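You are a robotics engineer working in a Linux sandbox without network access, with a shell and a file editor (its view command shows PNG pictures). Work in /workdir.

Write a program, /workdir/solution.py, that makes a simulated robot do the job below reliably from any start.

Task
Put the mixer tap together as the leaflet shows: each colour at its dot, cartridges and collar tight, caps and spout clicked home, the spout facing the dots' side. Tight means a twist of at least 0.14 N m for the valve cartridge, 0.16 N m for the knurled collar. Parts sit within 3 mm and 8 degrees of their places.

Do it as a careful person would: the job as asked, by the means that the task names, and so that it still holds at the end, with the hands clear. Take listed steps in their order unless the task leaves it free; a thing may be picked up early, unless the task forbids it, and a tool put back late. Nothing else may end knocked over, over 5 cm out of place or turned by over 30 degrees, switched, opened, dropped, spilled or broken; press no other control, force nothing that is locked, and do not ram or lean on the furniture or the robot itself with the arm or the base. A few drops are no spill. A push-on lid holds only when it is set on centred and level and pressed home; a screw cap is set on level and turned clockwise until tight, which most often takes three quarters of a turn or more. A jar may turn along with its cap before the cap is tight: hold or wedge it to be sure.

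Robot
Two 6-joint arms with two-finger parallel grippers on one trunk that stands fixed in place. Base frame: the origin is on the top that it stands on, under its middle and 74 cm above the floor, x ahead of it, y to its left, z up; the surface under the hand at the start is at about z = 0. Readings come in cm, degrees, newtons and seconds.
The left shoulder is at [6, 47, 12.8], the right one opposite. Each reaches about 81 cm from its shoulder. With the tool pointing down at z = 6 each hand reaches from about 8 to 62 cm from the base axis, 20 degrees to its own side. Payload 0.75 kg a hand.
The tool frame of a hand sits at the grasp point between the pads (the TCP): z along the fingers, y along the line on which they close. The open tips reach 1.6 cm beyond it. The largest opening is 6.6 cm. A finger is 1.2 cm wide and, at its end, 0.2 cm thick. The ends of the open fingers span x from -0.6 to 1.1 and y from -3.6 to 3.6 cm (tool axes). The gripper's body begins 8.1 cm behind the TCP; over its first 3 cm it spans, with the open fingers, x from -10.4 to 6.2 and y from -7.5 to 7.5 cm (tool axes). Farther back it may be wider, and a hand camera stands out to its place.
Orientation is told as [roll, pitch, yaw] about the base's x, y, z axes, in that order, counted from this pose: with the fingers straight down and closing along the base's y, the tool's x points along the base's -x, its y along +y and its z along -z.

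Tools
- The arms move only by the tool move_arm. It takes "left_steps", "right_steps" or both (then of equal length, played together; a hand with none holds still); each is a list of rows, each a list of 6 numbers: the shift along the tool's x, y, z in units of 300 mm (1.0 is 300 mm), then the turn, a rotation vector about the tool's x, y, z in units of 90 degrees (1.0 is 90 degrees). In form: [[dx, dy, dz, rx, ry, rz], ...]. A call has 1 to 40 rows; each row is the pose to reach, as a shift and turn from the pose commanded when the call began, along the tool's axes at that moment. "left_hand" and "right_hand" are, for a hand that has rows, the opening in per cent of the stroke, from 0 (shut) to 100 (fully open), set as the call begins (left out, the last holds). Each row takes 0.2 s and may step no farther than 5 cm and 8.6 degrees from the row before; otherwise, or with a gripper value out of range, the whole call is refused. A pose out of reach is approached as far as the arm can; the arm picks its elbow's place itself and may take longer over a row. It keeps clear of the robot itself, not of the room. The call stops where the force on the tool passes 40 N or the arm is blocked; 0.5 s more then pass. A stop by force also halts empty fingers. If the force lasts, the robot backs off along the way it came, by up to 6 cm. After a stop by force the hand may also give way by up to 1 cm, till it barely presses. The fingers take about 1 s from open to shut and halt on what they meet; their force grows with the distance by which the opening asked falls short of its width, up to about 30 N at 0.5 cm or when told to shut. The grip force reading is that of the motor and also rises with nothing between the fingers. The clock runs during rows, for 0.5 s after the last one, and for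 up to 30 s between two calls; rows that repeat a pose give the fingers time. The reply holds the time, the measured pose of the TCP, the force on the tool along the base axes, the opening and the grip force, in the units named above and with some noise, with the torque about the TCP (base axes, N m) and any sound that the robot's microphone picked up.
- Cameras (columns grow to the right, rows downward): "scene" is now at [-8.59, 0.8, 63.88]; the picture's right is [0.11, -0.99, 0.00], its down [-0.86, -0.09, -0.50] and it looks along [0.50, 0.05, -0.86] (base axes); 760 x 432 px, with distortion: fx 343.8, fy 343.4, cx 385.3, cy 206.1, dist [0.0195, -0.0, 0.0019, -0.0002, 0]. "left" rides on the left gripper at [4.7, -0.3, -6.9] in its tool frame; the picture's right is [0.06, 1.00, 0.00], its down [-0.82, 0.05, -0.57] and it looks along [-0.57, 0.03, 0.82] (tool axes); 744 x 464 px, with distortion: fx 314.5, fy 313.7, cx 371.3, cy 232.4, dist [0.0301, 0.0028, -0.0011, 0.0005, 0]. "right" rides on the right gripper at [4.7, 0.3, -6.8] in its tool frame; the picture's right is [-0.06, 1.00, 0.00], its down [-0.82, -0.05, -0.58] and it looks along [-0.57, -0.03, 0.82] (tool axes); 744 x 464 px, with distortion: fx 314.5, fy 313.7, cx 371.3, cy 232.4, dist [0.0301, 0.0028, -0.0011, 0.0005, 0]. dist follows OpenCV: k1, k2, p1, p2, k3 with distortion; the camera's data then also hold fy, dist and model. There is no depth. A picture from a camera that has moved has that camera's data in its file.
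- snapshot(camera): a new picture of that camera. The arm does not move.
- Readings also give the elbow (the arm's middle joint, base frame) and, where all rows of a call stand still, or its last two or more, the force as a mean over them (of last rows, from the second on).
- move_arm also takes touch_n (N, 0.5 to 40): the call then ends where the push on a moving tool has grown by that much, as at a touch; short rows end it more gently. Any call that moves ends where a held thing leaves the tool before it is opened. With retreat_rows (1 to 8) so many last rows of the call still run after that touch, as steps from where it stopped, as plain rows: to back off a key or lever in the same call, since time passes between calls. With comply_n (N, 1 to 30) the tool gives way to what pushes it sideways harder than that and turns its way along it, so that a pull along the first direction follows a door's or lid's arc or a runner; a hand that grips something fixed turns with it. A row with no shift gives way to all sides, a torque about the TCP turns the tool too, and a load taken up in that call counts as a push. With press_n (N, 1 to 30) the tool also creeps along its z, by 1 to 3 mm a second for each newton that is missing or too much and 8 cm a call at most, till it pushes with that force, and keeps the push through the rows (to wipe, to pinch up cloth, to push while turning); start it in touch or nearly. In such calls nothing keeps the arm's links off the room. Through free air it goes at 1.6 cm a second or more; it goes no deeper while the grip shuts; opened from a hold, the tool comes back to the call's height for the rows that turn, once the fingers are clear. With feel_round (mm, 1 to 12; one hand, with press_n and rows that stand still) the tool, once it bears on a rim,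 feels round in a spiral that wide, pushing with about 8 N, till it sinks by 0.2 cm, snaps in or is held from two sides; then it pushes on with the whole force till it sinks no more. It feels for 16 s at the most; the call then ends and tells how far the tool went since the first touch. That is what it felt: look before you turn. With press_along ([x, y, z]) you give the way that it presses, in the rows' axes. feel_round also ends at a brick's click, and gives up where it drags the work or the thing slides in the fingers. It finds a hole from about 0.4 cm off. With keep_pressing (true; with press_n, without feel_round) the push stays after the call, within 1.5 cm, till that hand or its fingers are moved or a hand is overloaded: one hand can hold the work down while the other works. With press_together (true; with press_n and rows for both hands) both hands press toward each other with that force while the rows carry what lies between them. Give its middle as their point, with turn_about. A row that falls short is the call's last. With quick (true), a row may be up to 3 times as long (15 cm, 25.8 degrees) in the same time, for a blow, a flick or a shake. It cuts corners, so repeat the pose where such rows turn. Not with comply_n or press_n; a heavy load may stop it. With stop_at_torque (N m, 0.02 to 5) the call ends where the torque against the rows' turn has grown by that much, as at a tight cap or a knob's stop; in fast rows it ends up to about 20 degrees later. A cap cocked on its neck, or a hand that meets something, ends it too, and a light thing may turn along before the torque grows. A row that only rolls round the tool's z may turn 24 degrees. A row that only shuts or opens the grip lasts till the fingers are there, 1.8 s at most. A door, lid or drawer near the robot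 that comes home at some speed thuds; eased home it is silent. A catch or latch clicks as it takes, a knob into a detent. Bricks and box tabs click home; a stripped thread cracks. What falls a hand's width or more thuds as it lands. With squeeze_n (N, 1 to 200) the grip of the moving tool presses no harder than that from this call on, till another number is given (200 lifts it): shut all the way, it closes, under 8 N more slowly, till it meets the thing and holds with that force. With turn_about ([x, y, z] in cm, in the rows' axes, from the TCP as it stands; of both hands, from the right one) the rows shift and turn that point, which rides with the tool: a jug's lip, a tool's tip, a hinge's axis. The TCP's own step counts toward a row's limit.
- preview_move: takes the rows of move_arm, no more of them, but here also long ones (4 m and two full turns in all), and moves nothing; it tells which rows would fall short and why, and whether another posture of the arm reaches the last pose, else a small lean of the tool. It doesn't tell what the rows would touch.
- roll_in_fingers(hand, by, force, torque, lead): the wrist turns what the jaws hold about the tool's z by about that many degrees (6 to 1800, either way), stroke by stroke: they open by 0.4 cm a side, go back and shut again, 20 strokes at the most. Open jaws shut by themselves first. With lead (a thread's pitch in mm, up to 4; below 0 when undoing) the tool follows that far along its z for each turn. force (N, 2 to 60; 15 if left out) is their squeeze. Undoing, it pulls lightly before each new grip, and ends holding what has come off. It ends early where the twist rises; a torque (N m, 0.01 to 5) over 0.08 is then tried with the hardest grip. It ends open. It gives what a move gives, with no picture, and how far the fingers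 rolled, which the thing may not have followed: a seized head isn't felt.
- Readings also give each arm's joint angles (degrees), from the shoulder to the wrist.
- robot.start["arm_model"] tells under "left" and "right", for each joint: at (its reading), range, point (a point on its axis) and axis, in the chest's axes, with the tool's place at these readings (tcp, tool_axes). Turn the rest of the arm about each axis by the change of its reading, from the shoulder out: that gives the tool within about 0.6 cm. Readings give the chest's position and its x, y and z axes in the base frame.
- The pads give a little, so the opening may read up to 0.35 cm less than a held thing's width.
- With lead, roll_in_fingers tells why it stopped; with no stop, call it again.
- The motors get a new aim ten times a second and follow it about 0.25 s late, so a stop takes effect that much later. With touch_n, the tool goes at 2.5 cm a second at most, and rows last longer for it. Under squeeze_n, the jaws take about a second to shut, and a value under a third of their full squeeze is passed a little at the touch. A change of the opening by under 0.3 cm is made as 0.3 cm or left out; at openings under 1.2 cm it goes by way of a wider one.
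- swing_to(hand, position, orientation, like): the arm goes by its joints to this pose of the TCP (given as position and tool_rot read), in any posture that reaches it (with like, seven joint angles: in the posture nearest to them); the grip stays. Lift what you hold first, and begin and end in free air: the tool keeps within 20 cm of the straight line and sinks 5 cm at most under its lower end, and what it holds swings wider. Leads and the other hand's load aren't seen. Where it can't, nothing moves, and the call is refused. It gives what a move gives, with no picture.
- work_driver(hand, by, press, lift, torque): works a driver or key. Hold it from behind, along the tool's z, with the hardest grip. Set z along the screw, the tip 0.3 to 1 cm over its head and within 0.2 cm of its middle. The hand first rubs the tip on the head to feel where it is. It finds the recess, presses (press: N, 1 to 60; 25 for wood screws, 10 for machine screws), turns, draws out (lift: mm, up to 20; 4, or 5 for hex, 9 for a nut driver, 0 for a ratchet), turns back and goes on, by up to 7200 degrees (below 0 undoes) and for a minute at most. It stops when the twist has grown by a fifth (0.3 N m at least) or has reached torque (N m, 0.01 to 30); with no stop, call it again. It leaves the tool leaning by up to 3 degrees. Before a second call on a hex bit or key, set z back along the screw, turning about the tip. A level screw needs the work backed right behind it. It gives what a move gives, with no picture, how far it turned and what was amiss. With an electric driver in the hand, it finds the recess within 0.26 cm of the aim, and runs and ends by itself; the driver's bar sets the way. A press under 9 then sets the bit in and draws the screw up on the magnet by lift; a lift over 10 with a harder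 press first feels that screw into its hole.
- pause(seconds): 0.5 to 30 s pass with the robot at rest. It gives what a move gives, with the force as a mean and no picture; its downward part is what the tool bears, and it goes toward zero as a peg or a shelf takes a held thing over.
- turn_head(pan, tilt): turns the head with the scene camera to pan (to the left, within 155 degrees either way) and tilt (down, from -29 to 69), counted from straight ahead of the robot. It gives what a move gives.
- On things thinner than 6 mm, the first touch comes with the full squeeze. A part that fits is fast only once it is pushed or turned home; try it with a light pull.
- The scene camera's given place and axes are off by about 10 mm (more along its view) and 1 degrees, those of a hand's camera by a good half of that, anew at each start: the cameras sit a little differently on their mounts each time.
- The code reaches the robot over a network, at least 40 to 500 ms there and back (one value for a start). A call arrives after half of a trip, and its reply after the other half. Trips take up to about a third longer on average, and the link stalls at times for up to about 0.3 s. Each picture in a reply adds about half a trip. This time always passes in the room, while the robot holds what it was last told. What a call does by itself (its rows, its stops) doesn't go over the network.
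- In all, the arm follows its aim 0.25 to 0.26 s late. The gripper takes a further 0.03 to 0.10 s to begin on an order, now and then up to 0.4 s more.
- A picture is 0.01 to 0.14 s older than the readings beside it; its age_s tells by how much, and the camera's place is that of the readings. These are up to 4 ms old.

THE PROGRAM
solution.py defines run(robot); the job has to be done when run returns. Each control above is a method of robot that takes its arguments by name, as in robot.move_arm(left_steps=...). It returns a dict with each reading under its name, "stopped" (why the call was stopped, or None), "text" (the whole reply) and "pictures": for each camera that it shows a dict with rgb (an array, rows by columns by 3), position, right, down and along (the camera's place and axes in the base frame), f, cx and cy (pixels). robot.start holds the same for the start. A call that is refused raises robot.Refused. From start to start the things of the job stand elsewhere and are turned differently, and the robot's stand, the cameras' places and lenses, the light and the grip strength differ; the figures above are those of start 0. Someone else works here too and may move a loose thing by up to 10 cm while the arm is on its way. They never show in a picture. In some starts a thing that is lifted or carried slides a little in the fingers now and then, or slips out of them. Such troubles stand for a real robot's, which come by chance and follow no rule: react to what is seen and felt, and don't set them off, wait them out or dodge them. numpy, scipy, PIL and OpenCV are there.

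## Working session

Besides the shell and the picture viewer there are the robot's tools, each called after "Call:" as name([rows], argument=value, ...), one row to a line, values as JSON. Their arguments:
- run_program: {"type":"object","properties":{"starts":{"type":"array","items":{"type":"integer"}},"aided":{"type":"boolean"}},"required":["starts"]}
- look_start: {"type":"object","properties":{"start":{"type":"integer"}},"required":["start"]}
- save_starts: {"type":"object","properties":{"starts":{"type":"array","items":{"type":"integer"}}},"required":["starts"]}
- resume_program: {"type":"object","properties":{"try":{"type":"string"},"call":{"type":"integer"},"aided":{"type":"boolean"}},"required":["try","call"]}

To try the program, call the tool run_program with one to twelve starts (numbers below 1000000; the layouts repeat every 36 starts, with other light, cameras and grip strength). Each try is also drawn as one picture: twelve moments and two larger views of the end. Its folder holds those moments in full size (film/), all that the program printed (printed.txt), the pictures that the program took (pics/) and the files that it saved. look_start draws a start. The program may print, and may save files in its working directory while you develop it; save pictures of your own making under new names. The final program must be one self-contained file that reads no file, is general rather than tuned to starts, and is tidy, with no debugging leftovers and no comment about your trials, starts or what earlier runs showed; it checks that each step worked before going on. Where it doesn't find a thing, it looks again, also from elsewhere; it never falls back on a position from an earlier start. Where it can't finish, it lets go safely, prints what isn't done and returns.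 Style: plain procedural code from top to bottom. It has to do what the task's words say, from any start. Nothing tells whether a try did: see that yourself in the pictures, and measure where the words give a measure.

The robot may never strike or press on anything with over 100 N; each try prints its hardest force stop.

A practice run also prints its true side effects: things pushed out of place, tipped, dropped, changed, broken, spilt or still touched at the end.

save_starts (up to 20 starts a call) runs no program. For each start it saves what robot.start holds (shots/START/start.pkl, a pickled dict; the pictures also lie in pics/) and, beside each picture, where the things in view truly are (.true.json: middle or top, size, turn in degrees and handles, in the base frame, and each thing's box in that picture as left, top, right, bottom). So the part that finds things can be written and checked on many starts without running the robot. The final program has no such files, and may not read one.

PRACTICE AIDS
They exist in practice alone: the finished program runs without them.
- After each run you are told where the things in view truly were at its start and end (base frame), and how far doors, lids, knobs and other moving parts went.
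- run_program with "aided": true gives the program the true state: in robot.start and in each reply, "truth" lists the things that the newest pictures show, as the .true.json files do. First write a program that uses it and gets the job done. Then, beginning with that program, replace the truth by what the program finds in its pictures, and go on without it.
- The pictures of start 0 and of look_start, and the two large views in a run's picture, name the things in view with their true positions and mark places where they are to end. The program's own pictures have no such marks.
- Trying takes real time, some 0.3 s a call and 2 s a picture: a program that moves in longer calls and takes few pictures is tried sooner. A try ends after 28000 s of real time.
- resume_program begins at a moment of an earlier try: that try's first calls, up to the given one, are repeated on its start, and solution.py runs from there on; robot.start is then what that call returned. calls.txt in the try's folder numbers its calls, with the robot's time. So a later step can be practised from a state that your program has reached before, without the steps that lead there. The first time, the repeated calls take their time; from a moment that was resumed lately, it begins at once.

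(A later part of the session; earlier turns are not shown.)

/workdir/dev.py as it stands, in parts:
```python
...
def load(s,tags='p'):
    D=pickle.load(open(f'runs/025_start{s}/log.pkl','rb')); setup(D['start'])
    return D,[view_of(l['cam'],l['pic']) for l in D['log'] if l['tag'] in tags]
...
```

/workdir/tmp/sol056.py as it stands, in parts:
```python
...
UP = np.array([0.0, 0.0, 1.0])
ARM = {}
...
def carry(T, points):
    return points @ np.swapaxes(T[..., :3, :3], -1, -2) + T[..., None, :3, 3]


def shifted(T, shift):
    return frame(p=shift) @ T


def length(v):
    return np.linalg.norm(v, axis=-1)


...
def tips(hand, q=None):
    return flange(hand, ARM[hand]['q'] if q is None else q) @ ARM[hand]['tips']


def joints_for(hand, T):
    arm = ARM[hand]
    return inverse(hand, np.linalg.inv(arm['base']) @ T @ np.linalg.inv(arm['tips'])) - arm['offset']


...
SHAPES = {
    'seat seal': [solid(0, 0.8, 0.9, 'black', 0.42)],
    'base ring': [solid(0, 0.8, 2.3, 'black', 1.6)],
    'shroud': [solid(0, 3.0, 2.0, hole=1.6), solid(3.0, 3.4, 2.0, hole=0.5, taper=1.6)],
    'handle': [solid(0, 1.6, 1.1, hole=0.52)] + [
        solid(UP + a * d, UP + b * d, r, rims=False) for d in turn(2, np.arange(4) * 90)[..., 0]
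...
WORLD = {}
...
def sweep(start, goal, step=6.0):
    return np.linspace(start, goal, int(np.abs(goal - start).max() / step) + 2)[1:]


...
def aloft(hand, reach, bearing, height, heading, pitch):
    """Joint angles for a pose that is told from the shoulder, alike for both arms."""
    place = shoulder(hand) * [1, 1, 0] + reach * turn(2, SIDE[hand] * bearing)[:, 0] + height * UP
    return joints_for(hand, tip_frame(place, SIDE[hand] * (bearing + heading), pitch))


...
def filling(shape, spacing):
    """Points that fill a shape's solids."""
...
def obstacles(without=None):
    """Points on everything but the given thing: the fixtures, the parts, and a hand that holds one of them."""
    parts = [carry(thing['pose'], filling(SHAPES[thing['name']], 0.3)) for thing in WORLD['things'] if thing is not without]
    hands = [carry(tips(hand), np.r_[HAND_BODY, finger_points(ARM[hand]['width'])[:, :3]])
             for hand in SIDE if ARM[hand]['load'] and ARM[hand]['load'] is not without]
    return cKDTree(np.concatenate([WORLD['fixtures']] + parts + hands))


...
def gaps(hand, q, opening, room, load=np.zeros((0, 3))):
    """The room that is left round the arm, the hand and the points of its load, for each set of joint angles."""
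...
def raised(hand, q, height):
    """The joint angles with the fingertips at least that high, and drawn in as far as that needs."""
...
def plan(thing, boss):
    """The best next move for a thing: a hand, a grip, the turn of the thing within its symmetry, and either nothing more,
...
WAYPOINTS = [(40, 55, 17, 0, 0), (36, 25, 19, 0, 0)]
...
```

```bash
cd /workdir; cat src/a_base.py src/c_shapes.py src/d_find.py
```

```text
import re
from contextlib import suppress

import cv2
import numpy as np
from scipy.optimize import least_squares
from scipy.sparse import coo_matrix
from scipy.sparse.csgraph import connected_components
from scipy.spatial import cKDTree
from scipy.spatial.transform import Rotation

# ---------------------------------------------------------------- arm geometry (cm, degrees)

SIDE = {'left': -1, 'right': 1}
UPPER_ARM, FOREARM, HAND_LENGTH, ELBOW_BEND = 30.585, 30.0, 19.97, 11.23
JOINT_LOW = np.array([-60, -100, 24, -150, 12, -170])
JOINT_HIGH = np.array([74.5, 67, 168, 150, 122, 170])
FULL_OPENING = 6.6
DOWN = np.diag([-1.0, 1.0, -1.0])
UP = np.array([0.0, 0.0, 1.0])
ARM = {}


def turn(axis, degrees):
    """Rotation matrices about the x, y or z axis (0, 1, 2)."""
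    angle = np.radians(degrees)
    i, j = (axis + 1) % 3, (axis + 2) % 3
    R = np.zeros(np.shape(angle) + (3, 3))
    R[..., axis, axis] = 1
    R[..., i, i] = R[..., j, j] = np.cos(angle)
    R[..., j, i] = np.sin(angle)
    R[..., i, j] = -np.sin(angle)
    return R


def frame(R=np.eye(3), p=(0, 0, 0)):
    T = np.zeros(np.broadcast_shapes(np.shape(R)[:-2], np.shape(p)[:-1]) + (4, 4))
    T[..., :3, :3], T[..., :3, 3], T[..., 3, 3] = R, p, 1
    return T


def twist(v):
    """The frame given by a shift and a rotation vector."""
    return frame(Rotation.from_rotvec(v[3:6], degrees=True).as_matrix(), v[:3])


def rotvec(R):
    return Rotation.from_matrix(R[..., :3, :3]).as_rotvec(degrees=True)


def carry(T, points):
    return points @ np.swapaxes(T[..., :3, :3], -1, -2) + T[..., None, :3, 3]


def shifted(T, shift):
    return frame(p=shift) @ T


def length(v):
    return np.linalg.norm(v, axis=-1)


def wrap(degrees, period=360):
    return (degrees + period / 2) % period - period / 2


def heading_of(T):
    return np.degrees(np.arctan2(T[..., 1, 0], T[..., 0, 0]))


def tip_frame(p, heading, pitch=0.0):
    """Fingertips at p, closing level and across the heading; a negative pitch leans them along it."""
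    return frame(turn(2, heading) @ turn(1, pitch) @ DOWN, p)


def shoulder(hand):
    return np.array([6.0, -47.0 * SIDE[hand], 12.8])


def forward(hand, q):
    """Tool frame and elbow for the joint angles q."""
    s = SIDE[hand]
    plane = turn(2, s * q[..., 0])
    fore = plane @ turn(1, q[..., 1] + q[..., 2])
    R = fore @ turn(2, s * q[..., 3]) @ turn(1, q[..., 4]) @ turn(2, s * q[..., 5])
    elbow = shoulder(hand) + UPPER_ARM * (plane @ turn(1, q[..., 1] + ELBOW_BEND))[..., 2]
    return frame(R, elbow + FOREARM * fore[..., 2] + HAND_LENGTH * R[..., 2]), elbow


def inverse(hand, T):
    """Joint angles for tool frames, elbow up; what lies beyond reach gets a stretched elbow."""
    s = SIDE[hand]
    wrist = T[..., :3, 3] - HAND_LENGTH * T[..., :3, 2] - shoulder(hand)
    heading = np.degrees(np.arctan2(wrist[..., 1], wrist[..., 0]))
    bend = np.arccos(np.clip((length(wrist) ** 2 - UPPER_ARM ** 2 - FOREARM ** 2) / (2 * UPPER_ARM * FOREARM), -1, 1))
    lean = np.degrees(np.arctan2(length(wrist[..., :2]), wrist[..., 2])
                      - np.arctan2(FOREARM * np.sin(bend), UPPER_ARM + FOREARM * np.cos(bend)))
    bend = np.degrees(bend)
    M = np.swapaxes(turn(2, heading) @ turn(1, lean + bend), -1, -2) @ T[..., :3, :3]
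    return np.stack([s * heading, lean - ELBOW_BEND, bend + ELBOW_BEND,
                     s * np.degrees(np.arctan2(M[..., 1, 2], M[..., 0, 2])),
                     np.degrees(np.arccos(np.clip(M[..., 2, 2], -1, 1))),
                     s * np.degrees(np.arctan2(M[..., 2, 1], -M[..., 2, 0]))], -1)


def flange(hand, q):
    """Where the tool truly is for the joint readings q."""
    return ARM[hand]['base'] @ forward(hand, q + ARM[hand]['offset'])[0]


def tips(hand, q=None):
    return flange(hand, ARM[hand]['q'] if q is None else q) @ ARM[hand]['tips']


def joints_for(hand, T):
    arm = ARM[hand]
    return inverse(hand, np.linalg.inv(arm['base']) @ T @ np.linalg.inv(arm['tips'])) - arm['offset']


def in_range(q, spare=0.0):
    return ((q > JOINT_LOW + spare) & (q < JOINT_HIGH - spare)).all(-1)


# ---------------------------------------------------------------- the things, as sets of round solids

def solid(start, end, radius, colour='chrome', hole=0.0, taper=None, rims=True):
    """A cylinder or cone between two points; plain numbers are heights on the z axis."""
    start, end = [np.array(p, float) if np.ndim(p) else p * UP for p in (start, end)]
    axis = (end - start) / length(end - start)
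    across = np.cross([0.36, 0.48, 0.8], axis)
    across /= length(across)
    return {'T': frame(np.c_[across, np.cross(axis, across), axis], start), 'height': length(end - start),
            'radii': (radius, taper or radius), 'hole': hole, 'colour': colour, 'rims': rims}


def moved(shape, T):
    return [dict(s, T=T @ s['T']) for s in shape]


def arch(degrees):
    return np.array([ARCH_RADIUS * (1 - np.cos(np.radians(degrees))), 0, ARCH_HEIGHT + ARCH_RADIUS * np.sin(np.radians(degrees))])


ARCH_RADIUS, ARCH_HEIGHT, BOSS_SPACING = 4.3, 10.2, 7.5
SHAPES = {
    'seat seal': [solid(0, 0.8, 0.9, 'black', 0.42)],
    'base ring': [solid(0, 0.8, 2.3, 'black', 1.6)],
    'shroud': [solid(0, 3.0, 2.0, hole=1.6), solid(3.0, 3.4, 2.0, hole=0.5, taper=1.6)],
    'handle': [solid(0, 1.6, 1.1, hole=0.52)] + [
        solid(UP + a * d, UP + b * d, r, rims=False) for d in turn(2, np.arange(4) * 90)[..., 0]
        for a, b, r in ((1.1, 2.0, 0.35), (2.05, 2.75, 0.52))],
    'strainer': [solid(0, 0.8, 1.25, 'green')],
    'bush': [solid(0, 1.4, 1.25, 'white', 0.95)],
    'spout seal': [solid(0, 0.8, 1.25, 'orange', 0.97)],
    'collar': [solid(0, 1.2, 2.2, hole=1.85), solid(1.2, 1.8, 2.2, hole=0.98, taper=2.12)],
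    'spout': [solid(2.6, 3.5, 1.3), solid(3.5, ARCH_HEIGHT, 0.9, rims=False),
              solid(arch(180), arch(180) - 2.7 * UP, 0.95, rims=False)]
    + [solid(arch(a), arch(a + 20), 0.9, rims=False) for a in range(0, 180, 20)],
    'spigot': [solid(0.2, 2.6, 0.85, 'brass'), solid(2.6, 3.5, 1.3), solid(3.5, ARCH_HEIGHT, 0.9, rims=False)],
    'stand': [solid(0, 2.6, 2.5, 'dark')],
    'middle boss': [solid(4.4, 7.4, 1.77, 'brass', 1.37)],
}
for tint in ('red', 'blue'):
    SHAPES[tint + ' boss'] = [solid(4.4, 6.4, 1.46, 'brass', 1.04)]
    SHAPES[tint + ' cap'] = [solid(0, 0.8, 0.9, tint), solid(0.8, 1.2, 0.9, tint, taper=0.7)]
    SHAPES[tint + ' cartridge'] = [solid(0, 1.2, 0.9, 'brass'), solid(1.2, 2.4, 1.35, 'brass'),
                                   solid(2.4, 3.0, 1.2, tint), solid(3.0, 5.8, 0.4, 'brass')]
SHAPES['bosses'] = (SHAPES['middle boss'] + moved(SHAPES['red boss'], frame(p=[0, BOSS_SPACING, 0]))
                    + moved(SHAPES['blue boss'], frame(p=[0, -BOSS_SPACING, 0])))


# ---------------------------------------------------------------- finding shapes in pictures

# Mean and spread of log(red / green), log(green / blue) and log brightness, as compared with the table.
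COLOURS = {
    'wood': [[0.10, 0.16, 0.0], [0.08, 0.15, 0.3]], 'dark': [[0.15, 0.12, -0.8], [0.12, 0.17, 0.35]],
    'black': [[-0.08, -0.08, -0.7], [0.1, 0.12, 0.55]], 'white': [[-0.06, -0.08, 0.35], [0.08, 0.1, 0.3]],
    'green': [[-0.75, 0.45, -0.3], [0.2, 0.2, 0.6]], 'orange': [[0.42, 0.54, -0.1], [0.12, 0.17, 0.35]],
    'brass': [[0.22, 0.95, -0.4], [0.13, 0.3, 0.45]], 'red': [[0.85, 0.1, -0.45], [0.3, 0.18, 0.55]],
    'blue': [[-0.52, -0.68, -0.25], [0.22, 0.2, 0.5]],
}
LABEL = {name: k + 1 for k, name in enumerate(COLOURS)}


def prepare(view):
    """Add to a view the direction of its edges and its colours as compared with the table's."""
    if 'edges' in view:
        return view
    view['clear'] = clear_pixels(view)
    log = np.log(cv2.GaussianBlur(view['rgb'].astype(np.float32), (0, 0), 0.8) + 10)
    gx, gy = cv2.Sobel(log, -1, 1, 0) / 8, cv2.Sobel(log, -1, 0, 1) / 8
    xx, yy, xy = (gx * gx).mean(2), (gy * gy).mean(2), (gx * gy).mean(2)
    edges = np.dstack([xx - yy, 2 * xy]) * (view['clear'] / (xx + yy + 0.045 ** 2))[..., None]
    view['edges'] = np.round(edges * 127).astype(np.int16)
    colours = np.dstack([log[..., 0] - log[..., 1], log[..., 1] - log[..., 2], log.mean(2)])
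    small, weight = colours[2::4, 2::4], view['clear'][2::4, 2::4]
    weight = weight * np.exp(-((small[..., :2] - [0.26, 0.36]) ** 2 / [0.15 ** 2, 0.2 ** 2]).sum(2)).astype(np.float32) + np.float32(1e-9)
    table = cv2.GaussianBlur(small * weight[..., None], (0, 0), 15) / cv2.GaussianBlur(weight, (0, 0), 15)[..., None]
    colours -= cv2.resize(table, colours.shape[1::-1]) * np.float32([0.5, 0.5, 1])
    misfit = [(((colours - mean) / spread) ** 2) @ np.float32([0.5] * 3) + np.log(spread).sum()
              for mean, spread in np.float32(list(COLOURS.values()))]
    view['colours'] = (np.argmin(misfit, 0) + 1).astype(np.uint8) * view['clear']
    return view


def without_edges_of(points, view):
    """The view with no edges where it shows the things that these points fill."""
    columns, rows = project(prepare(view), points).T
    height, width = view['clear'].shape
    covered = np.histogram2d(rows, columns, (height, width), ((0, height), (0, width)))[0]
    return dict(view, edges=view['edges'] * (cv2.blur(covered, (11, 11)) < 0.001)[..., None])


def hidden(points, eye, shape):
    """Which points some solid of the shape hides from the eye."""
    T = np.array([s['T'] for s in shape])
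    p = (points - T[:, None, :3, 3]) @ T[:, :3, :3]
    d = ((eye - points) / length(eye - points)[:, None]) @ T[:, :3, :3] + 1e-9
    height, outer, hole = np.array([[s['height'], min(s['radii']), s['hole']] for s in shape]).T[..., None]
    ends = np.sort([-p[..., 2] / d[..., 2], (height - p[..., 2]) / d[..., 2]], 0)
    a, b, c = (d[..., :2] ** 2).sum(2), (p * d)[..., :2].sum(2), (p[..., :2] ** 2).sum(2)
    inside = []
    for radius in (outer - 0.03, hole + 0.03 * (hole > 0)):
        half = np.sqrt(np.maximum(b * b - a * (c - radius ** 2), 0))
        inside.append(np.maximum(np.minimum((half - b) / a, ends[1]) - np.maximum((-half - b) / a, np.maximum(ends[0], 0)), 0))
    return (inside[0] - inside[1] > 0.06).any(0)


def outline(shape, eye, spacing, others=()):
    """What the eye sees of a shape: edge points with their directions, and surface points with their colours."""
    edges, skin, colours = [], [], []
    for s in shape:
        (r0, r1), height, hole = s['radii'], s['height'], s['hole']
        angles = np.linspace(0, 2 * np.pi, max(int(6.3 * r0 / spacing), 8), endpoint=False)
        out, onward = [np.c_[np.cos(a), np.sin(a), 0 * a] for a in (angles, angles + np.pi / 2)]
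        e = (eye - s['T'][:3, 3]) @ s['T'][:3, :3]
        found = []
        if s['rims']:
            found = [[r * out + z * UP, onward] for r, z in ((r0, 0), (r1, height))[r0 != r1:]]
            found += [[hole * out + height * (e[2] > 0) * UP, onward]] * (hole > 0)
        share = (np.arange(int(height / spacing + 0.5))[:, None] + 0.5) / max(int(height / spacing + 0.5), 1)
        if r0 == r1 and length(e[:2]) > 1.2 * r0:
            for a in np.arctan2(e[1], e[0]) + np.array([-1, 1]) * np.arccos(r0 / length(e[:2])):
                found.append([[r0 * np.cos(a), r0 * np.sin(a), 0] + share * height * UP, 0 * share + UP])
        edges += [np.stack([carry(s['T'], p), d @ s['T'][:3, :3].T], 1) for p, d in found]
        if s['colour'] != 'chrome':
            top = out[::2] * (r1 + hole) / 2 + height * (e[2] > 0) * UP
            side = out[out @ e > 0.35 * length(e)] * (r0 + r1) / 2 + height / 2 * UP
            skin.append(carry(s['T'], np.r_[top[:len(top) * int(abs(e[2]) > 0.3 * length(e))], side]))
            colours += [LABEL[s['colour']]] * len(skin[-1])
    edges, skin = np.concatenate(edges), np.concatenate(skin + [np.zeros((0, 3))])
    seen = ~hidden(np.r_[edges[:, 0], skin], eye, list(shape) + list(others))
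    return edges[seen[:len(edges)]], skin[seen[len(edges):]], np.array(colours)[seen[len(edges):]]


def likeness(shape, poses, views, others=(), spacing=0.3):
    """How well the views show the shape at each of some nearby poses, by edges and colours: 0 to 1."""
    middle, sums, weights = poses[len(poses) // 2], np.zeros((2, len(poses))), np.zeros((2, 1))
    back = np.linalg.inv(middle)
    for view in views:
        edges, skin, colours = outline(shape, carry(back, view['T'][None, :3, 3])[0], spacing, moved(others, back))
        at = project(view, carry(middle, np.r_[edges[:, 0], skin]))
        clear = sample(prepare(view)['clear'], at) > 0
        along = project(view, carry(middle, edges[:, 0] + 0.01 * edges[:, 1])) - at[:len(edges)]
        angle = 2 * np.arctan2(along[:, 1], along[:, 0])
        pixels = project(view, carry(poses, np.r_[edges[:, 0], skin]))
        across = -np.c_[np.cos(angle), np.sin(angle)] * clear[:len(edges), None] / 127
        sums[0] += (sample(view['edges'], pixels[:, :len(edges)]) * across).sum((1, 2))
        sums[1] += (sample(view['colours'], pixels[:, len(edges):]) == colours) @ (1.0 * clear[len(edges):])
        weights[:, 0] += clear[:len(edges)].sum(), clear[len(edges):].sum()
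    edges, colours = (sums + [[0], [1]]) / (weights + [[8], [1]])
    return edges * (0.3 + 0.7 * colours)


def fit(shape, pose, views, spans, step, others=(), rounds=3):
    """Search round a pose for the best likeness. Each span is a shift and a turn about the pose's origin, either way."""
    spans = np.array(spans, float)
    size = max(length(s['T'][:3, 3]) + s['radii'][0] for s in shape)
    reach = length(spans[:, :3]) + np.radians(length(spans[:, 3:])) * size
    for _ in range(rounds):
        counts = np.ceil(reach / step - 1e-6).astype(int)
        grid = np.stack(np.meshgrid(*[np.linspace(-1, 1, 2 * n + 1) for n in counts], indexing='ij'), -1).reshape(-1, len(spans)) @ spans
        poses = frame(Rotation.from_rotvec(grid[:, 3:], degrees=True).as_matrix() @ pose[:3, :3], pose[:3, 3] + grid[:, :3])
        scores = likeness(shape, poses, views, others, np.clip(3 * step, 0.15, 0.5))
        pose, spans, reach, step = poses[scores.argmax()], spans / counts[:, None] * 0.8, reach / counts * 0.8, step * 0.4
    return pose, scores.max()


def sliding(cm, degrees=0):
    """Spans for a thing that slides, and perhaps turns, on a level surface."""
    return [[cm, 0, 0, 0, 0, 0], [0, cm, 0, 0, 0, 0]] + [[0, 0, 0, 0, 0, degrees]] * (degrees > 0)


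def best_views(views, point, count):
    """The views that show the surroundings of a point largest."""
    around = point + 1.2 * turn(2, np.arange(4) * 90)[..., 0]
    views = [v for v in views if sample(prepare(v)['clear'], project(v, around)).all() and v['T'][2, 3] > point[2] + 3]
    return sorted(views, key=lambda v: length(v['T'][:3, 3] - point) ** 2 / (v['T'][2, 3] - point[2]))[:count]


def plan_view(views, grid):
    """For level points: how much the views show there of edges (0) and of each colour (its label)."""
    total, weights = np.zeros(grid.shape[:2] + (len(LABEL) + 1,)), 1e-9
    for view in views:
        pixels, sight = project(prepare(view), grid), view['T'][:3, 3] - grid
        labels = sample(view['colours'], pixels)
        weight = (labels > 0) * np.maximum(sight[..., 2] / length(sight) - 0.4, 0) / length(sight)
        shares = 1.0 * (labels[..., None] == np.arange(len(LABEL) + 1))
        shares[..., 0] = length(sample(view['edges'], pixels) / 127)
        total, weights = total + shares * weight[..., None], weights + weight
    return total / weights[..., None]


# ---------------------------------------------------------------- finding the things on the table

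CELL = 0.3
TABLE = np.stack(np.meshgrid(np.arange(-6, 70, CELL), np.arange(-56, 70, CELL), [0.0], indexing='ij'), -1)[:, :, 0]
BOARD = np.array([[-5.1, -12, 0], [4.2, 12, 2.4]])
SHEET = np.array([21, 29.7, 0])  # the leaflet's upper corner
RACK = np.array([[-2, -7.5, 0], [2, 7.5, 1.3]])
TYPICAL_LIKENESS = {'strainer': 0.7, 'spout seal': 0.65, 'red cartridge': 0.35, 'blue cartridge': 0.35, 'red cap': 0.6,
                    'blue cap': 0.6, 'base ring': 0.5, 'seat seal': 0.65, 'collar': 0.58, 'handle': 0.42, 'shroud': 0.53,
                    'bush': 0.65, 'spout': 0.4}
LANDMARKS = ['strainer', 'spout seal', 'red cap', 'blue cap'] + ['seat seal', 'base ring'] * 2
WORLD = {}


def blurred(image, cm):
    return cv2.GaussianBlur(image, (0, 0), cm / CELL)


def peaks(evidence, count, apart):
    """The places on the table with the most evidence."""
    evidence, least, spots = evidence.copy(), 0.02 * evidence.max(), []
    while len(spots) < count and evidence.max() > least:
        spots.append(TABLE.reshape(-1, 3)[evidence.argmax()])
        evidence[length(TABLE - spots[-1]) < apart] = 0
    return spots


def patches(image, size):
    return np.maximum(blurred(image, size) - blurred(image, size + 2), 0)


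def likely_spots(name, plan, cells, count, thorough):
    """Where the plan view has a patch of edges and of the colours that suit a thing; for chrome, or to be thorough,
    also where it has edges of any colour, or crisp ones."""
    shape = SHAPES['stand' if name == 'spout' else name]
    size, labels = 0.8 * max(s['radii'][0] for s in shape), {LABEL[s['colour']] for s in shape if s['colour'] in LABEL}
    edges, spots = patches(plan[..., 0], size) * cells, []
    if labels:
        spots += peaks(edges * np.prod([patches(plan[..., label], size) for label in labels], 0), count, 2)
    if thorough or not labels:
        crisp = patches(np.abs(plan[..., 0] - blurred(plan[..., 0], 0.5)), 1.2)
        spots += peaks(edges, 2 * count, 2) + peaks(crisp * cells, count, 2)
    return spots


def yawed(angles):
    return frame(turn(2, np.array(angles, float)))


def resting_poses(name):
    """The ways in which a thing may be lying about, with its middle over the origin."""
    if 'cartridge' in name:
        return np.r_[yawed(range(0, 360, 15)) @ frame(turn(1, 90), [-2.9, 0, 1.35]), yawed([0])]
    if name == 'shroud':
        return np.r_[yawed(range(0, 360, 15)) @ frame(turn(1, 90), [-2, 0, 1.95]), yawed([0]), [frame(DOWN, 3.4 * UP)]]
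    if name == 'spout':
        return yawed(range(0, 360, 10)) @ frame(turn(1, 3), [-0.07, 0, 0])
    return yawed({'handle': range(0, 90, 10), 'bosses': range(-90, 90, 6)}.get(name, [0]))


def recognise(name, spot, views, reach=1.0):
    """The likeliest pose of a thing near a spot, and its likeness."""
    shape, near, rests = SHAPES[name], best_views(views, spot, 4), resting_poses(name)
    core = [s for s in shape if length(s['T'][:2, 3]) + length(s['T'][:2, 2]) < 0.01]
    if name in ('handle', 'spout'):
        pose, score = fit(core, frame(p=spot), near, sliding(reach), 0.2, rounds=1)
        spot, reach = pose[:3, 3], 0.2
        if score < 0.15:
            return pose, 0
    pose = max((fit(shape, shifted(rest, spot), near, sliding(reach), 0.2, rounds=1) for rest in rests), key=lambda f: f[1])[0]
    return fit(shape, pose, near, sliding(0.3, 6 * (len(rests) > 1)), 0.12)


def middle_of(name, pose):
    return carry(pose, np.mean([s['T'][:3, 3] + s['T'][:3, 2] * s['height'] / 2 for s in SHAPES[name]], 0)[None])[0]


def sight_landmarks(views, things, reach):
    """Sightings of the things' middles, each measured in one view alone, and their heights."""
    sightings, heights = [], {}
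    for thing in things:
        name, pose, landmark, rows = thing['name'], thing['pose'], -1 - len(heights), []
        for view in best_views(views, pose[:3, 3], 10):
            own, score = fit(SHAPES[name], pose, [view], sliding(reach), 0.15)
            seen = (middle_of(name, own) - view['T'][:3, 3]) @ view['T'][:3, :3]
            if score > 0.4:
                rows.append([view['number'], landmark, *(seen[:2] / seen[2])])
        if len(rows) >= 2:
            sightings, heights[landmark] = sightings + rows, middle_of(name, pose)[2]
    return np.array(sightings).reshape(-1, 4), heights


def find_leaflet(points):
    """The leaflet's frame (x along its foot from its middle, y up its face), from the features on it."""
    points = points[points[:, 2] > 1]
    trios = points[np.random.default_rng(0).integers(len(points), size=(400, 3))]
    normals = np.cross(trios[:, 1] - trios[:, 0], trios[:, 2] - trios[:, 0])
    flat = np.abs(((points - trios[:, :1]) * normals[:, None]).sum(2)) < 0.4 * length(normals)[:, None]
    points = points[flat[flat.sum(1).argmax()]]
    normal = np.linalg.svd(points - points.mean(0))[2][2]
    normal *= np.sign(normal[2])
    foot = np.cross(UP, normal) / length(normal[:2])
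    slope = np.cross(normal, foot)
    ends = np.percentile((points - points.mean(0)) @ foot, [1.5, 98.5])
    origin = points.mean(0) + foot * ends.mean() - slope * points[:, 2].mean() / slope[2]
    WORLD['leaflet'] = frame(np.c_[foot, slope, normal], origin)


def centre_leaflet(views):
    """Shift the leaflet's frame along its foot till both side edges lie on steps from white to the browner room."""
    shifts, steps = np.arange(-4, 4, 0.1), 0
    for way in (-1, 1):
        strip = carry(WORLD['leaflet'], np.stack(np.meshgrid(shifts + way * SHEET[0], np.arange(1, 14, 0.5), [0]), -1)[:, :, 0])
        for view in views:
            pixels = project(view, strip)
            colours, seen = np.log(sample(view['rgb'], pixels) + 10.0), sample(prepare(view)['clear'], pixels)
            paleness = 2 * colours[..., 2] - colours[..., 0]
            steps += way * ((paleness[:, :-6] - paleness[:, 6:]).clip(-0.4, 0.4) * seen[:, :-6] * seen[:, 6:]).sum(0)
    WORLD['leaflet'] = WORLD['leaflet'] @ frame(p=[shifts[steps.argmax() + 3], 0, 0])


def within(T, low, high):
    """The cells of the table within a rectangle that lies along the x axis of T."""
    offset = (TABLE - T[:3, 3]) @ turn(2, heading_of(T))[:, :2]
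    return ((offset > low) & (offset < high)).all(-1)


def open_table():
    """The cells of the table where loose things can lie."""
    cells = ~within(WORLD['leaflet'], [1 - SHEET[0], 0], [SHEET[0] - 1, 40]) & (length(TABLE) > 6)
    for hand in SIDE:
        offset = (TABLE - shoulder(hand))[..., :2]
        cells &= (length(offset) > 11.5) & ((offset[..., 0] > 0) | (offset[..., 1] * SIDE[hand] > 8))
    for name, corners in (('tap', BOARD), ('rack', RACK)):
        if name in WORLD:
            cells &= ~within(WORLD[name], *corners[:, :2])
    return cells


def find_tap(views):
    """The tap's frame, with the dots toward -x, and the side of each colour."""
    brass = blurred(plan_view(views, TABLE + 5.5 * UP)[..., LABEL['brass']] * open_table(), 1.2)
    tap, score = max((recognise('bosses', spot, views, 1.6) for spot in peaks(brass, 7, 4)), key=lambda f: f[1])
    for pose in tap @ yawed([0, 180]):
        dots = carry(pose, np.array([[[-4 + dx, y, 2.4] for dx in (-0.4, 0, 0.4)] for y in (-BOSS_SPACING, BOSS_SPACING)]))
        shares = plan_view(views, dots).mean(1)[:, [LABEL['red'], LABEL['blue']]]
        red = int(shares[1, 0] + shares[0, 1] > shares[0, 0] + shares[1, 1])
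        if score > 0.15 and min(shares[red, 0], shares[1 - red, 1]) > 0.15:
            WORLD.update(tap=pose, bosses={'red': (2 * red - 1) * BOSS_SPACING, 'blue': (1 - 2 * red) * BOSS_SPACING, 'middle': 0})
    DEBUG['tap'] = score, shares  # DEBUG


def find_rack(views):
    """The frame of the low rack: where edges best make up all four sides of its outline."""
    edges = plan_view(views, TABLE + RACK[1, 2] * UP)[..., 0]
    edges, half, tries = (edges - blurred(edges, 1)) * open_table(), RACK[1, :2], []
    for yaw in range(-90, 90, 3):
        offset = CELL * np.stack(np.meshgrid(*[np.arange(-28, 29)] * 2, indexing='ij'), -1) @ turn(2, yaw)[:2, :2]
        sides = [(np.abs(offset[..., k] - way * half[k]) < 0.35) & (np.abs(offset[..., 1 - k]) < half[1 - k])
                 for k in (0, 1) for way in (-1, 1)]
        sides = np.array([cv2.filter2D(edges, -1, side / side.sum()) for side in sides])
        score = sides.min(0) + sides.mean(0)
        tries.append((score.max(), frame(turn(2, yaw), TABLE.reshape(-1, 3)[score.argmax()])))
    DEBUG['rack'] = max(t[0] for t in tries)  # DEBUG
    rough, corners = max(tries, key=lambda t: t[0])[1], RACK[1] * [[1, 1, 1], [1, -1, 1], [-1, -1, 1], [-1, 1, 1]]
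    brim = [solid(a, b, 0.02, rims=False) for a, b in zip(corners, np.roll(corners, 1, 0))]
    WORLD['rack'] = fit(brim, rough, best_views(views, rough[:3, 3], 8), sliding(0.6, 5), 0.15)[0]
    DEBUG['rough'] = rough  # DEBUG


def footprint(name, pose, margin):
    """The cells of the table under and round a thing."""
    cells = np.zeros(TABLE.shape[:2], bool)
    for s in moved(SHAPES[name], pose):
        for point in carry(s['T'], np.linspace(0, s['height'], 3)[:, None] * UP):
            cells |= length((TABLE - point)[..., :2]) < s['radii'][0] + margin
    return cells


def find_things(views, names, known=(), area=True, count=10, standards=(0.75, 0.45)):
    """Search the table for things of these names, apart from the known ones: first for those that show clearly, then
    more thoroughly, and asking for less likeness, for the rest. Returns those that were found."""
    missing, found, plans, tries = list(names), list(known), {}, []
    for thorough, standard in enumerate(standards):
        cells = open_table() & area
        for thing in found:
            cells &= ~footprint(thing['name'], thing['pose'], 0.3)
        for name in dict.fromkeys(missing):
            level = 3.2 if name == 'shroud' else 1.1
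            if level not in plans:
                plans[level] = plan_view(views, TABLE + level * UP)
            spots = likely_spots(name, plans[level], cells, count, thorough)
            tries += [(*recognise(name, spot, views, 1.8), name) for spot in spots]
        DEBUG['tries'] = tries  # DEBUG
        for pose, score, name in sorted(tries, key=lambda t: -t[1] / TYPICAL_LIKENESS[t[2]]):
            apart = all(length((middle_of(name, pose) - middle_of(thing['name'], thing['pose']))[:2]) > 2.2 for thing in found)
            if name in missing and apart and score > standard * TYPICAL_LIKENESS[name]:
                found.append({'name': name, 'pose': pose})
                found[-1]['score'] = score / TYPICAL_LIKENESS[name]  # DEBUG
                missing.remove(name)
    return found[len(known):]


def calibrate(views):
    """Work out both arms' errors from the survey: by the fingers, by features, and by parts of known height."""
    for hand in SIDE:
        sight_fingers(hand, [view for view in views if view['hand'] == hand])
    for number, view in enumerate(views):
        view['number'] = number
    features = match_features(views)
    find_leaflet(adjust(views, features, {}))
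    for reach in (2, 0.6):
        sightings, heights = sight_landmarks(views, find_things(views, LANDMARKS, count=4, standards=[0.45]), reach)
        find_leaflet(adjust(views, np.r_[features, sightings], heights))
    centre_leaflet(views)
```

```bash
cd /workdir; awk '/== step 11 /{f=1} f' runs/056_start115/notes.txt | head -24 | cut -c1-200; ls runs/056_start115 | head -20; python3 lg.py 056_start115 "n=='blue cap'" 24
```

```text
== step 11 calls 870 cpu 109
blue cap blue left [ 8.92 22.76] cost 4.7 head -135 pitch -20 w 1.8 ('relay', array([42. , -5.6,  0. ]))
  route left 3 lack 0.0 gap 2.0 [14.06  5.12  5.12]
  locate [0.1  0.05 0.  ] 0.65
  locate [ 0.02 -0.02  0.  ] 0.67
  at [-0.04 -0.    0.02]
  shut 1.66
  route left 3 lack 2.1 gap -0.2 [9.   9.   3.44]
blue cap blue right [42.  -5.6] cost 0.0 head 45 pitch 0 w 1.8 
  route left 4 lack 0.1 gap -0.4 [ 9. 17. 22. 22.]
  route right 3 lack 0.0 gap 2.0 [22.09  5.3   5.3 ]
  locate [0.18 0.47 0.  ] 0.01
  FAILED [41.88 -5.6   5.32] 
  route right 3 lack 0.0 gap 2.0 [ 5.31 22.   22.  ]
  route left 3 lack 0.0 gap 2.0 [22.06 21.   21.  ]
  route left 3 lack 0.0 gap 2.0 [20.84 22.   22.  ]
  route right 3 lack 0.0 gap 2.0 [22.04 22.   22.  ]
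  route right 3 lack 0.0 gap 2.0 [21.97 21.56 21.56]
  route right 3 lack 0.0 gap 2.0 [21.6 21.  21. ]
  route right 3 lack 0.0 gap 2.0 [20.92 20.77 20.77]
  route right 3 lack 0.0 gap 2.0 [20.76 20.   20.  ]
  route right 3 lack 0.0 gap 2.0 [19.99 22.   22.  ]
  route left 3 lack 0.0 gap 2.0 [22.07 22.   22.  ]
  route left 3 lack 0.0 gap 2.0 [21.98 21.57 21.57]
calls.txt
film
film.png
log.pkl
moves.pkl
notes.txt
pics
printed.txt
solution.py
state0.pkl
state1.pkl
state10.pkl
state11.pkl
state2.pkl
state3.pkl
state4.pkl
state5.pkl
state6.pkl
state7.pkl
state8.pkl
```

View /workdir/tmp/m.png

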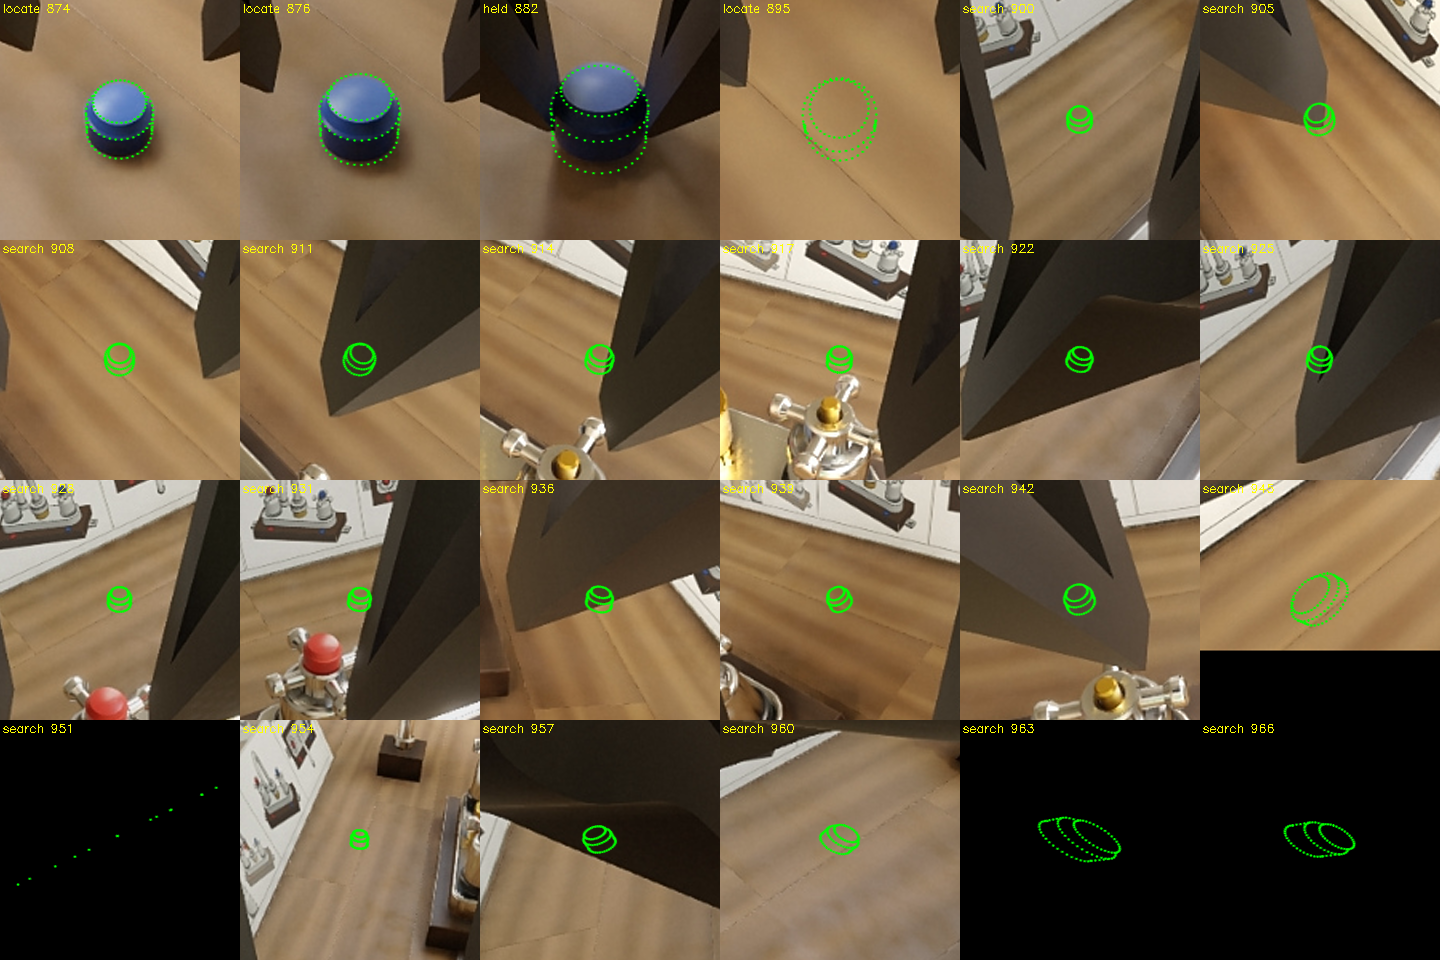

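```bash
cd /workdir; cat exp/res.py; cat build.sh final.sh; ls src; cat src/*debug* 2>/dev/null | head -120; cat t41.py | head -30
```

```text
import glob
def run(robot):
    DEBUG['aided'] = 'truth' in robot.start
    now = robot.start['time_s']
    for d in sorted(glob.glob('/workdir/runs/0[3-9]*') + glob.glob('/workdir/runs/1*'))[::-1]:
        if not os.path.exists(d + '/calls.txt') or not os.path.exists(d + '/notes.txt'): continue
        T = {int(l.split()[0]): float(l.split()[1]) for l in open(d + '/calls.txt') if l[0].isdigit()}
        hit = [int(l.split()[2]) for l in open(d + '/notes.txt') if l.startswith('== step') and l.split()[2] != '99' and not (l.split()[2] == '0' and open(d + '/notes.txt').read(7) == 'resumed') and abs(T.get(int(l.split()[4]), -9) - now) < 0.7]
        if hit: break
    else: print('no state for', now); return
    S = pickle.load(open(d + '/state%d.pkl' % hit[0], 'rb')); ARM.update(S['arm']); WORLD.update(S['world']); DEBUG['calls'] = S['calls']
    robot = Spy(robot); note('resumed', d, hit)
    for thing in WORLD['things']: thing.pop('failed', None)
    checkpoint(robot, 0)
    for step, (name, boss) in list(enumerate(LEAFLET))[hit[0]:]:
        if not install(robot, name, boss):
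            print('Not done', name, boss); checkpoint(robot, 99); break
        checkpoint(robot, step + 1)
    withdraw(robot)
cd /workdir; cat src/[a-y]_*.py exp/dbg.py $1 > solution.py; python3 -m py_compile solution.py
cd /workdir; cat src/[a-y]_*.py | grep -v "# DEBUG$" > solution.py; python3 -m py_compile solution.py; grep -n "DEBUG\|note(\|log(\|spy(\|inject" solution.py | grep -v "np.log"; wc solution.py
a_base.py
b_calib.py
c_shapes.py
d_find.py
e_move.py
e_plan.py
f_job.py
from lg import *
import itertools
from multiprocessing import Pool
def job(a):
    run,k=a; L=logs(run); G=[list(g) for t,g in itertools.groupby(L,key=lambda l:l['tag']) if t=='search']
    if k>=len(G): return ''
    g=G[k]; views=[V(l) for l in g]; name=g[0]['name']; spot=g[0]['pose'][:3,3]*[1,1,0]
    others=[t for t in WORLD['things'] if t['name']!=name]
    T={tuple(t['centre']):t['tilt'] for l in g for t in l['truth'] if name.split()[-1] in t['name']}
    room=cKDTree(np.concatenate([WORLD['fixtures']]+[carry(t['pose'],filling(SHAPES[t['name']],.3)) for t in others]))
    views=[without_edges_of(room.data,v) for v in views]; find_things(views,[name],others,length(TABLE-spot)<25)
    o=[]; seen=[]
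    for p,s,n in sorted(DEBUG['tries'],key=lambda t:-t[1]):
        m=middle_of(n,p)
        if any(length((m-x)[:2])<1.5 for x in seen): continue
        seen.append(m); d=min([(length(np.array(c[:2])-m[:2]),T[c]) for c in T] or [(99,0)])
        o.append('%.2f t%d %s ov%.2f'%(s/TYPICAL_LIKENESS[n],np.degrees(np.arccos(np.clip(p[2,2],-1,1))),'TRUE%d'%d[1] if d[0]<2.5 else m[:2].round(),(room.query(carry(p,filling(SHAPES[n],.6)))[0]<.3).mean()))
    return '%s %d n%d | '%(run[4:],k,len(g))+' | '.join(o[:3])
if __name__=='__main__':
    for r in Pool(8).map(job,[(d[5:],k) for d in sorted(glob.glob('runs/'+sys.argv[1]+'*')) for k in range(7)],1):
        if r: print(r)
```

```bash
cd /workdir; cat lg.py | head -40; cat > t42.py <<'E'
from lg import *
S=pickle.load(open('runs/056_start115/state11.pkl','rb')); ARM.update(S['arm']); WORLD.update(S['world'])
thing=[t for t in WORLD['things'] if t['name']=='blue cap'][0]
move=plan(thing,'blue'); hand=move['hand']; grip=move['grip']
pose=thing['pose']@move['turn']; T=pose@grip['T']
held=np.linalg.inv(T)@pose; thing['held']=held
ARM[hand]['q']=joints_for(hand,shifted(T,3*UP)); ARM[hand]['load']=thing; ARM[hand]['width']=1.66
goal=joints_for(hand,shifted(move['place'],3*UP)@np.linalg.inv(held))
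print(ARM[hand]['q'].round(),goal.round(),move['place'][:3,3], WORLD['bounds'])
room=obstacles(thing); load=carry(held,filling(SHAPES['blue cap'],.8))
start=ARM[hand]['q']
vias = [[raised(hand, start, height), raised(hand, goal, height)] for height in (0, 6, 9, 12, 15, 19, 23, 26)]
vias += [[via[0], aloft(hand, *middle), via[1]] for via in vias[2::2] for middle in WAYPOINTS]
for via in vias:
    corners = [start] + via + [goal]
    q = np.concatenate([sweep(a, b, 1.5) for a, b in zip(corners, corners[1:])])
    T, gap = tips(hand, q), gaps(hand, q, 1.66, room, load)
    gap = np.minimum(gap, carry(T, np.r_[load, [[0, 0, 0]]])[..., 2].min(-1))
    ends = np.minimum(length(T[:, :3, 3] - T[0, :3, 3]) / 5 + gap[0], length(T[:, :3, 3] - T[-1, :3, 3]) / 5 + gap[-1])
    lack = np.maximum(np.minimum(ends - 0.3, 1.9) - gap, 0)
    k=lack.argmax(); print(len(via),[tips(hand,v)[:3,3].round() for v in via],'%.1f'%np.sum(lack**3),'%.2f'%gap.min(),k,len(q),T[k,:3,3].round(1),np.all((gap > 0) | (lack < 0.3)))
print(WORLD['tap'][:3,3],WORLD['leaflet'][:3,3])
E
python3 t42.py
```

```text
from dev import *
def logs(run):
    d=sorted(glob.glob(f'runs/{run}*'))[0]; L=[]
    with open(d+'/log.pkl','rb') as f:
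        while 1:
            try: L.append(pickle.load(f))
            except EOFError: break
    S=pickle.load(open(d+'/state0.pkl','rb')); ARM.clear(); ARM.update(S['arm']); WORLD.clear(); WORLD.update(S['world'])
    return L
def V(l):
    v=dict(l['view']); v['rgb']=cv2.imdecode(v['rgb'],1); return v
def tile(l,zoom=240,size=None,outl=True):
    v=V(l); n=l.get('name') or l['boss']+' boss'; sh=SHAPES[n]; pose=l['pose'] if 'pose' in l else WORLD['seats'][v['hand'],l['boss']]
    if n=='spout': sh=sh+SHAPES['spigot']; im=v['rgb'][:,:,::-1].copy(); e=outline(moved(sh,pose),v['T'][:3,3],.15)[0]; [cv2.circle(im,(int(p[0]),int(p[1])),1,(0,255,0),-1) for p in project(v,e[:,0]).clip(-1e3,1e3)]; return cv2.resize(im[:,140:604],(zoom,zoom),interpolation=cv2.INTER_AREA)[::-1,::-1].copy()
    im=draw(v,sh,pose,size=size,zoom=zoom)[::-1,::-1].copy(); cv2.putText(im,'%s %d'%(l['tag'],l['calls']),(2,12),0,.4,(0,255,255)); return im
if __name__=='__main__':
    L=logs(sys.argv[1]); ims=[tile(l,size=None if l['tag']=='seat' else 75 if 'ring' not in l['name'] and 'handle' not in l['name'] and 'collar' not in l['name'] else 110) for l in L if eval(sys.argv[2],dict(n=l.get('name',''),t=l['tag'],c=l['calls']))]
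    mont(ims[:int(sys.argv[3]) if len(sys.argv)>3 else 24],6,'tmp/m.png',1)
[ 67. -15. 145.  27.  44. -83.] [55. 51. 46.  3. 62. -3.] [42.  -5.6  0. ] [np.float64(65.84048628312604), 57, 62]
2 [array([ 9., 23.,  3.]), array([42., -6.,  3.])] 211.2 -0.44 34 69 [25.1  3.6  6.9] False
2 [array([ 9., 23.,  6.]), array([42., -6.,  6.])] 35.0 0.17 43 76 [27.6  1.8 10. ] True
2 [array([ 9., 23.,  9.]), array([42., -6.,  9.])] 19.9 -0.14 8 85 [ 8.9 22.7  9. ] False
2 [array([ 9., 23., 12.]), array([42., -6., 12.])] 142.6 -1.43 12 100 [ 8.9 22.7 12. ] False
2 [array([ 9., 23., 15.]), array([41., -4., 15.])] 375.2 -2.30 16 93 [ 8.9 22.7 15. ] False
2 [array([ 9., 23., 19.]), array([40., -2., 19.])] 698.5 -2.90 21 94 [ 8.9 22.7 19. ] False
2 [array([ 9., 23., 23.]), array([39., -1., 23.])] 837.7 -2.96 26 100 [ 8.9 22.7 23. ] False
2 [array([ 9., 23., 26.]), array([38.,  1., 26.])] 753.9 -2.69 30 101 [ 8.9 22.7 26. ] False
3 [array([ 9., 23.,  9.]), array([29., 14., 17.]), array([42., -6.,  9.])] 25.7 -0.14 8 102 [ 8.9 22.7  9. ] False
3 [array([ 9., 23.,  9.]), array([39., 32., 19.]), array([42., -6.,  9.])] 28.5 -0.14 8 106 [ 8.9 22.7  9. ] False
3 [array([ 9., 23., 15.]), array([29., 14., 17.]), array([41., -4., 15.])] 445.5 -2.30 16 113 [ 8.9 22.7 15. ] False
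3 [array([ 9., 23., 15.]), array([39., 32., 19.]), array([41., -4., 15.])] 475.4 -2.30 16 117 [ 8.9 22.7 15. ] False
3 [array([ 9., 23., 23.]), array([29., 14., 17.]), array([39., -1., 23.])] 932.8 -2.96 26 125 [ 8.9 22.7 23. ] False
3 [array([ 9., 23., 23.]), array([39., 32., 19.]), array([39., -1., 23.])] 975.4 -2.96 26 129 [ 8.9 22.7 23. ] False
[29.   -2.02  0.  ] [47.84 -2.1   0.  ]
```

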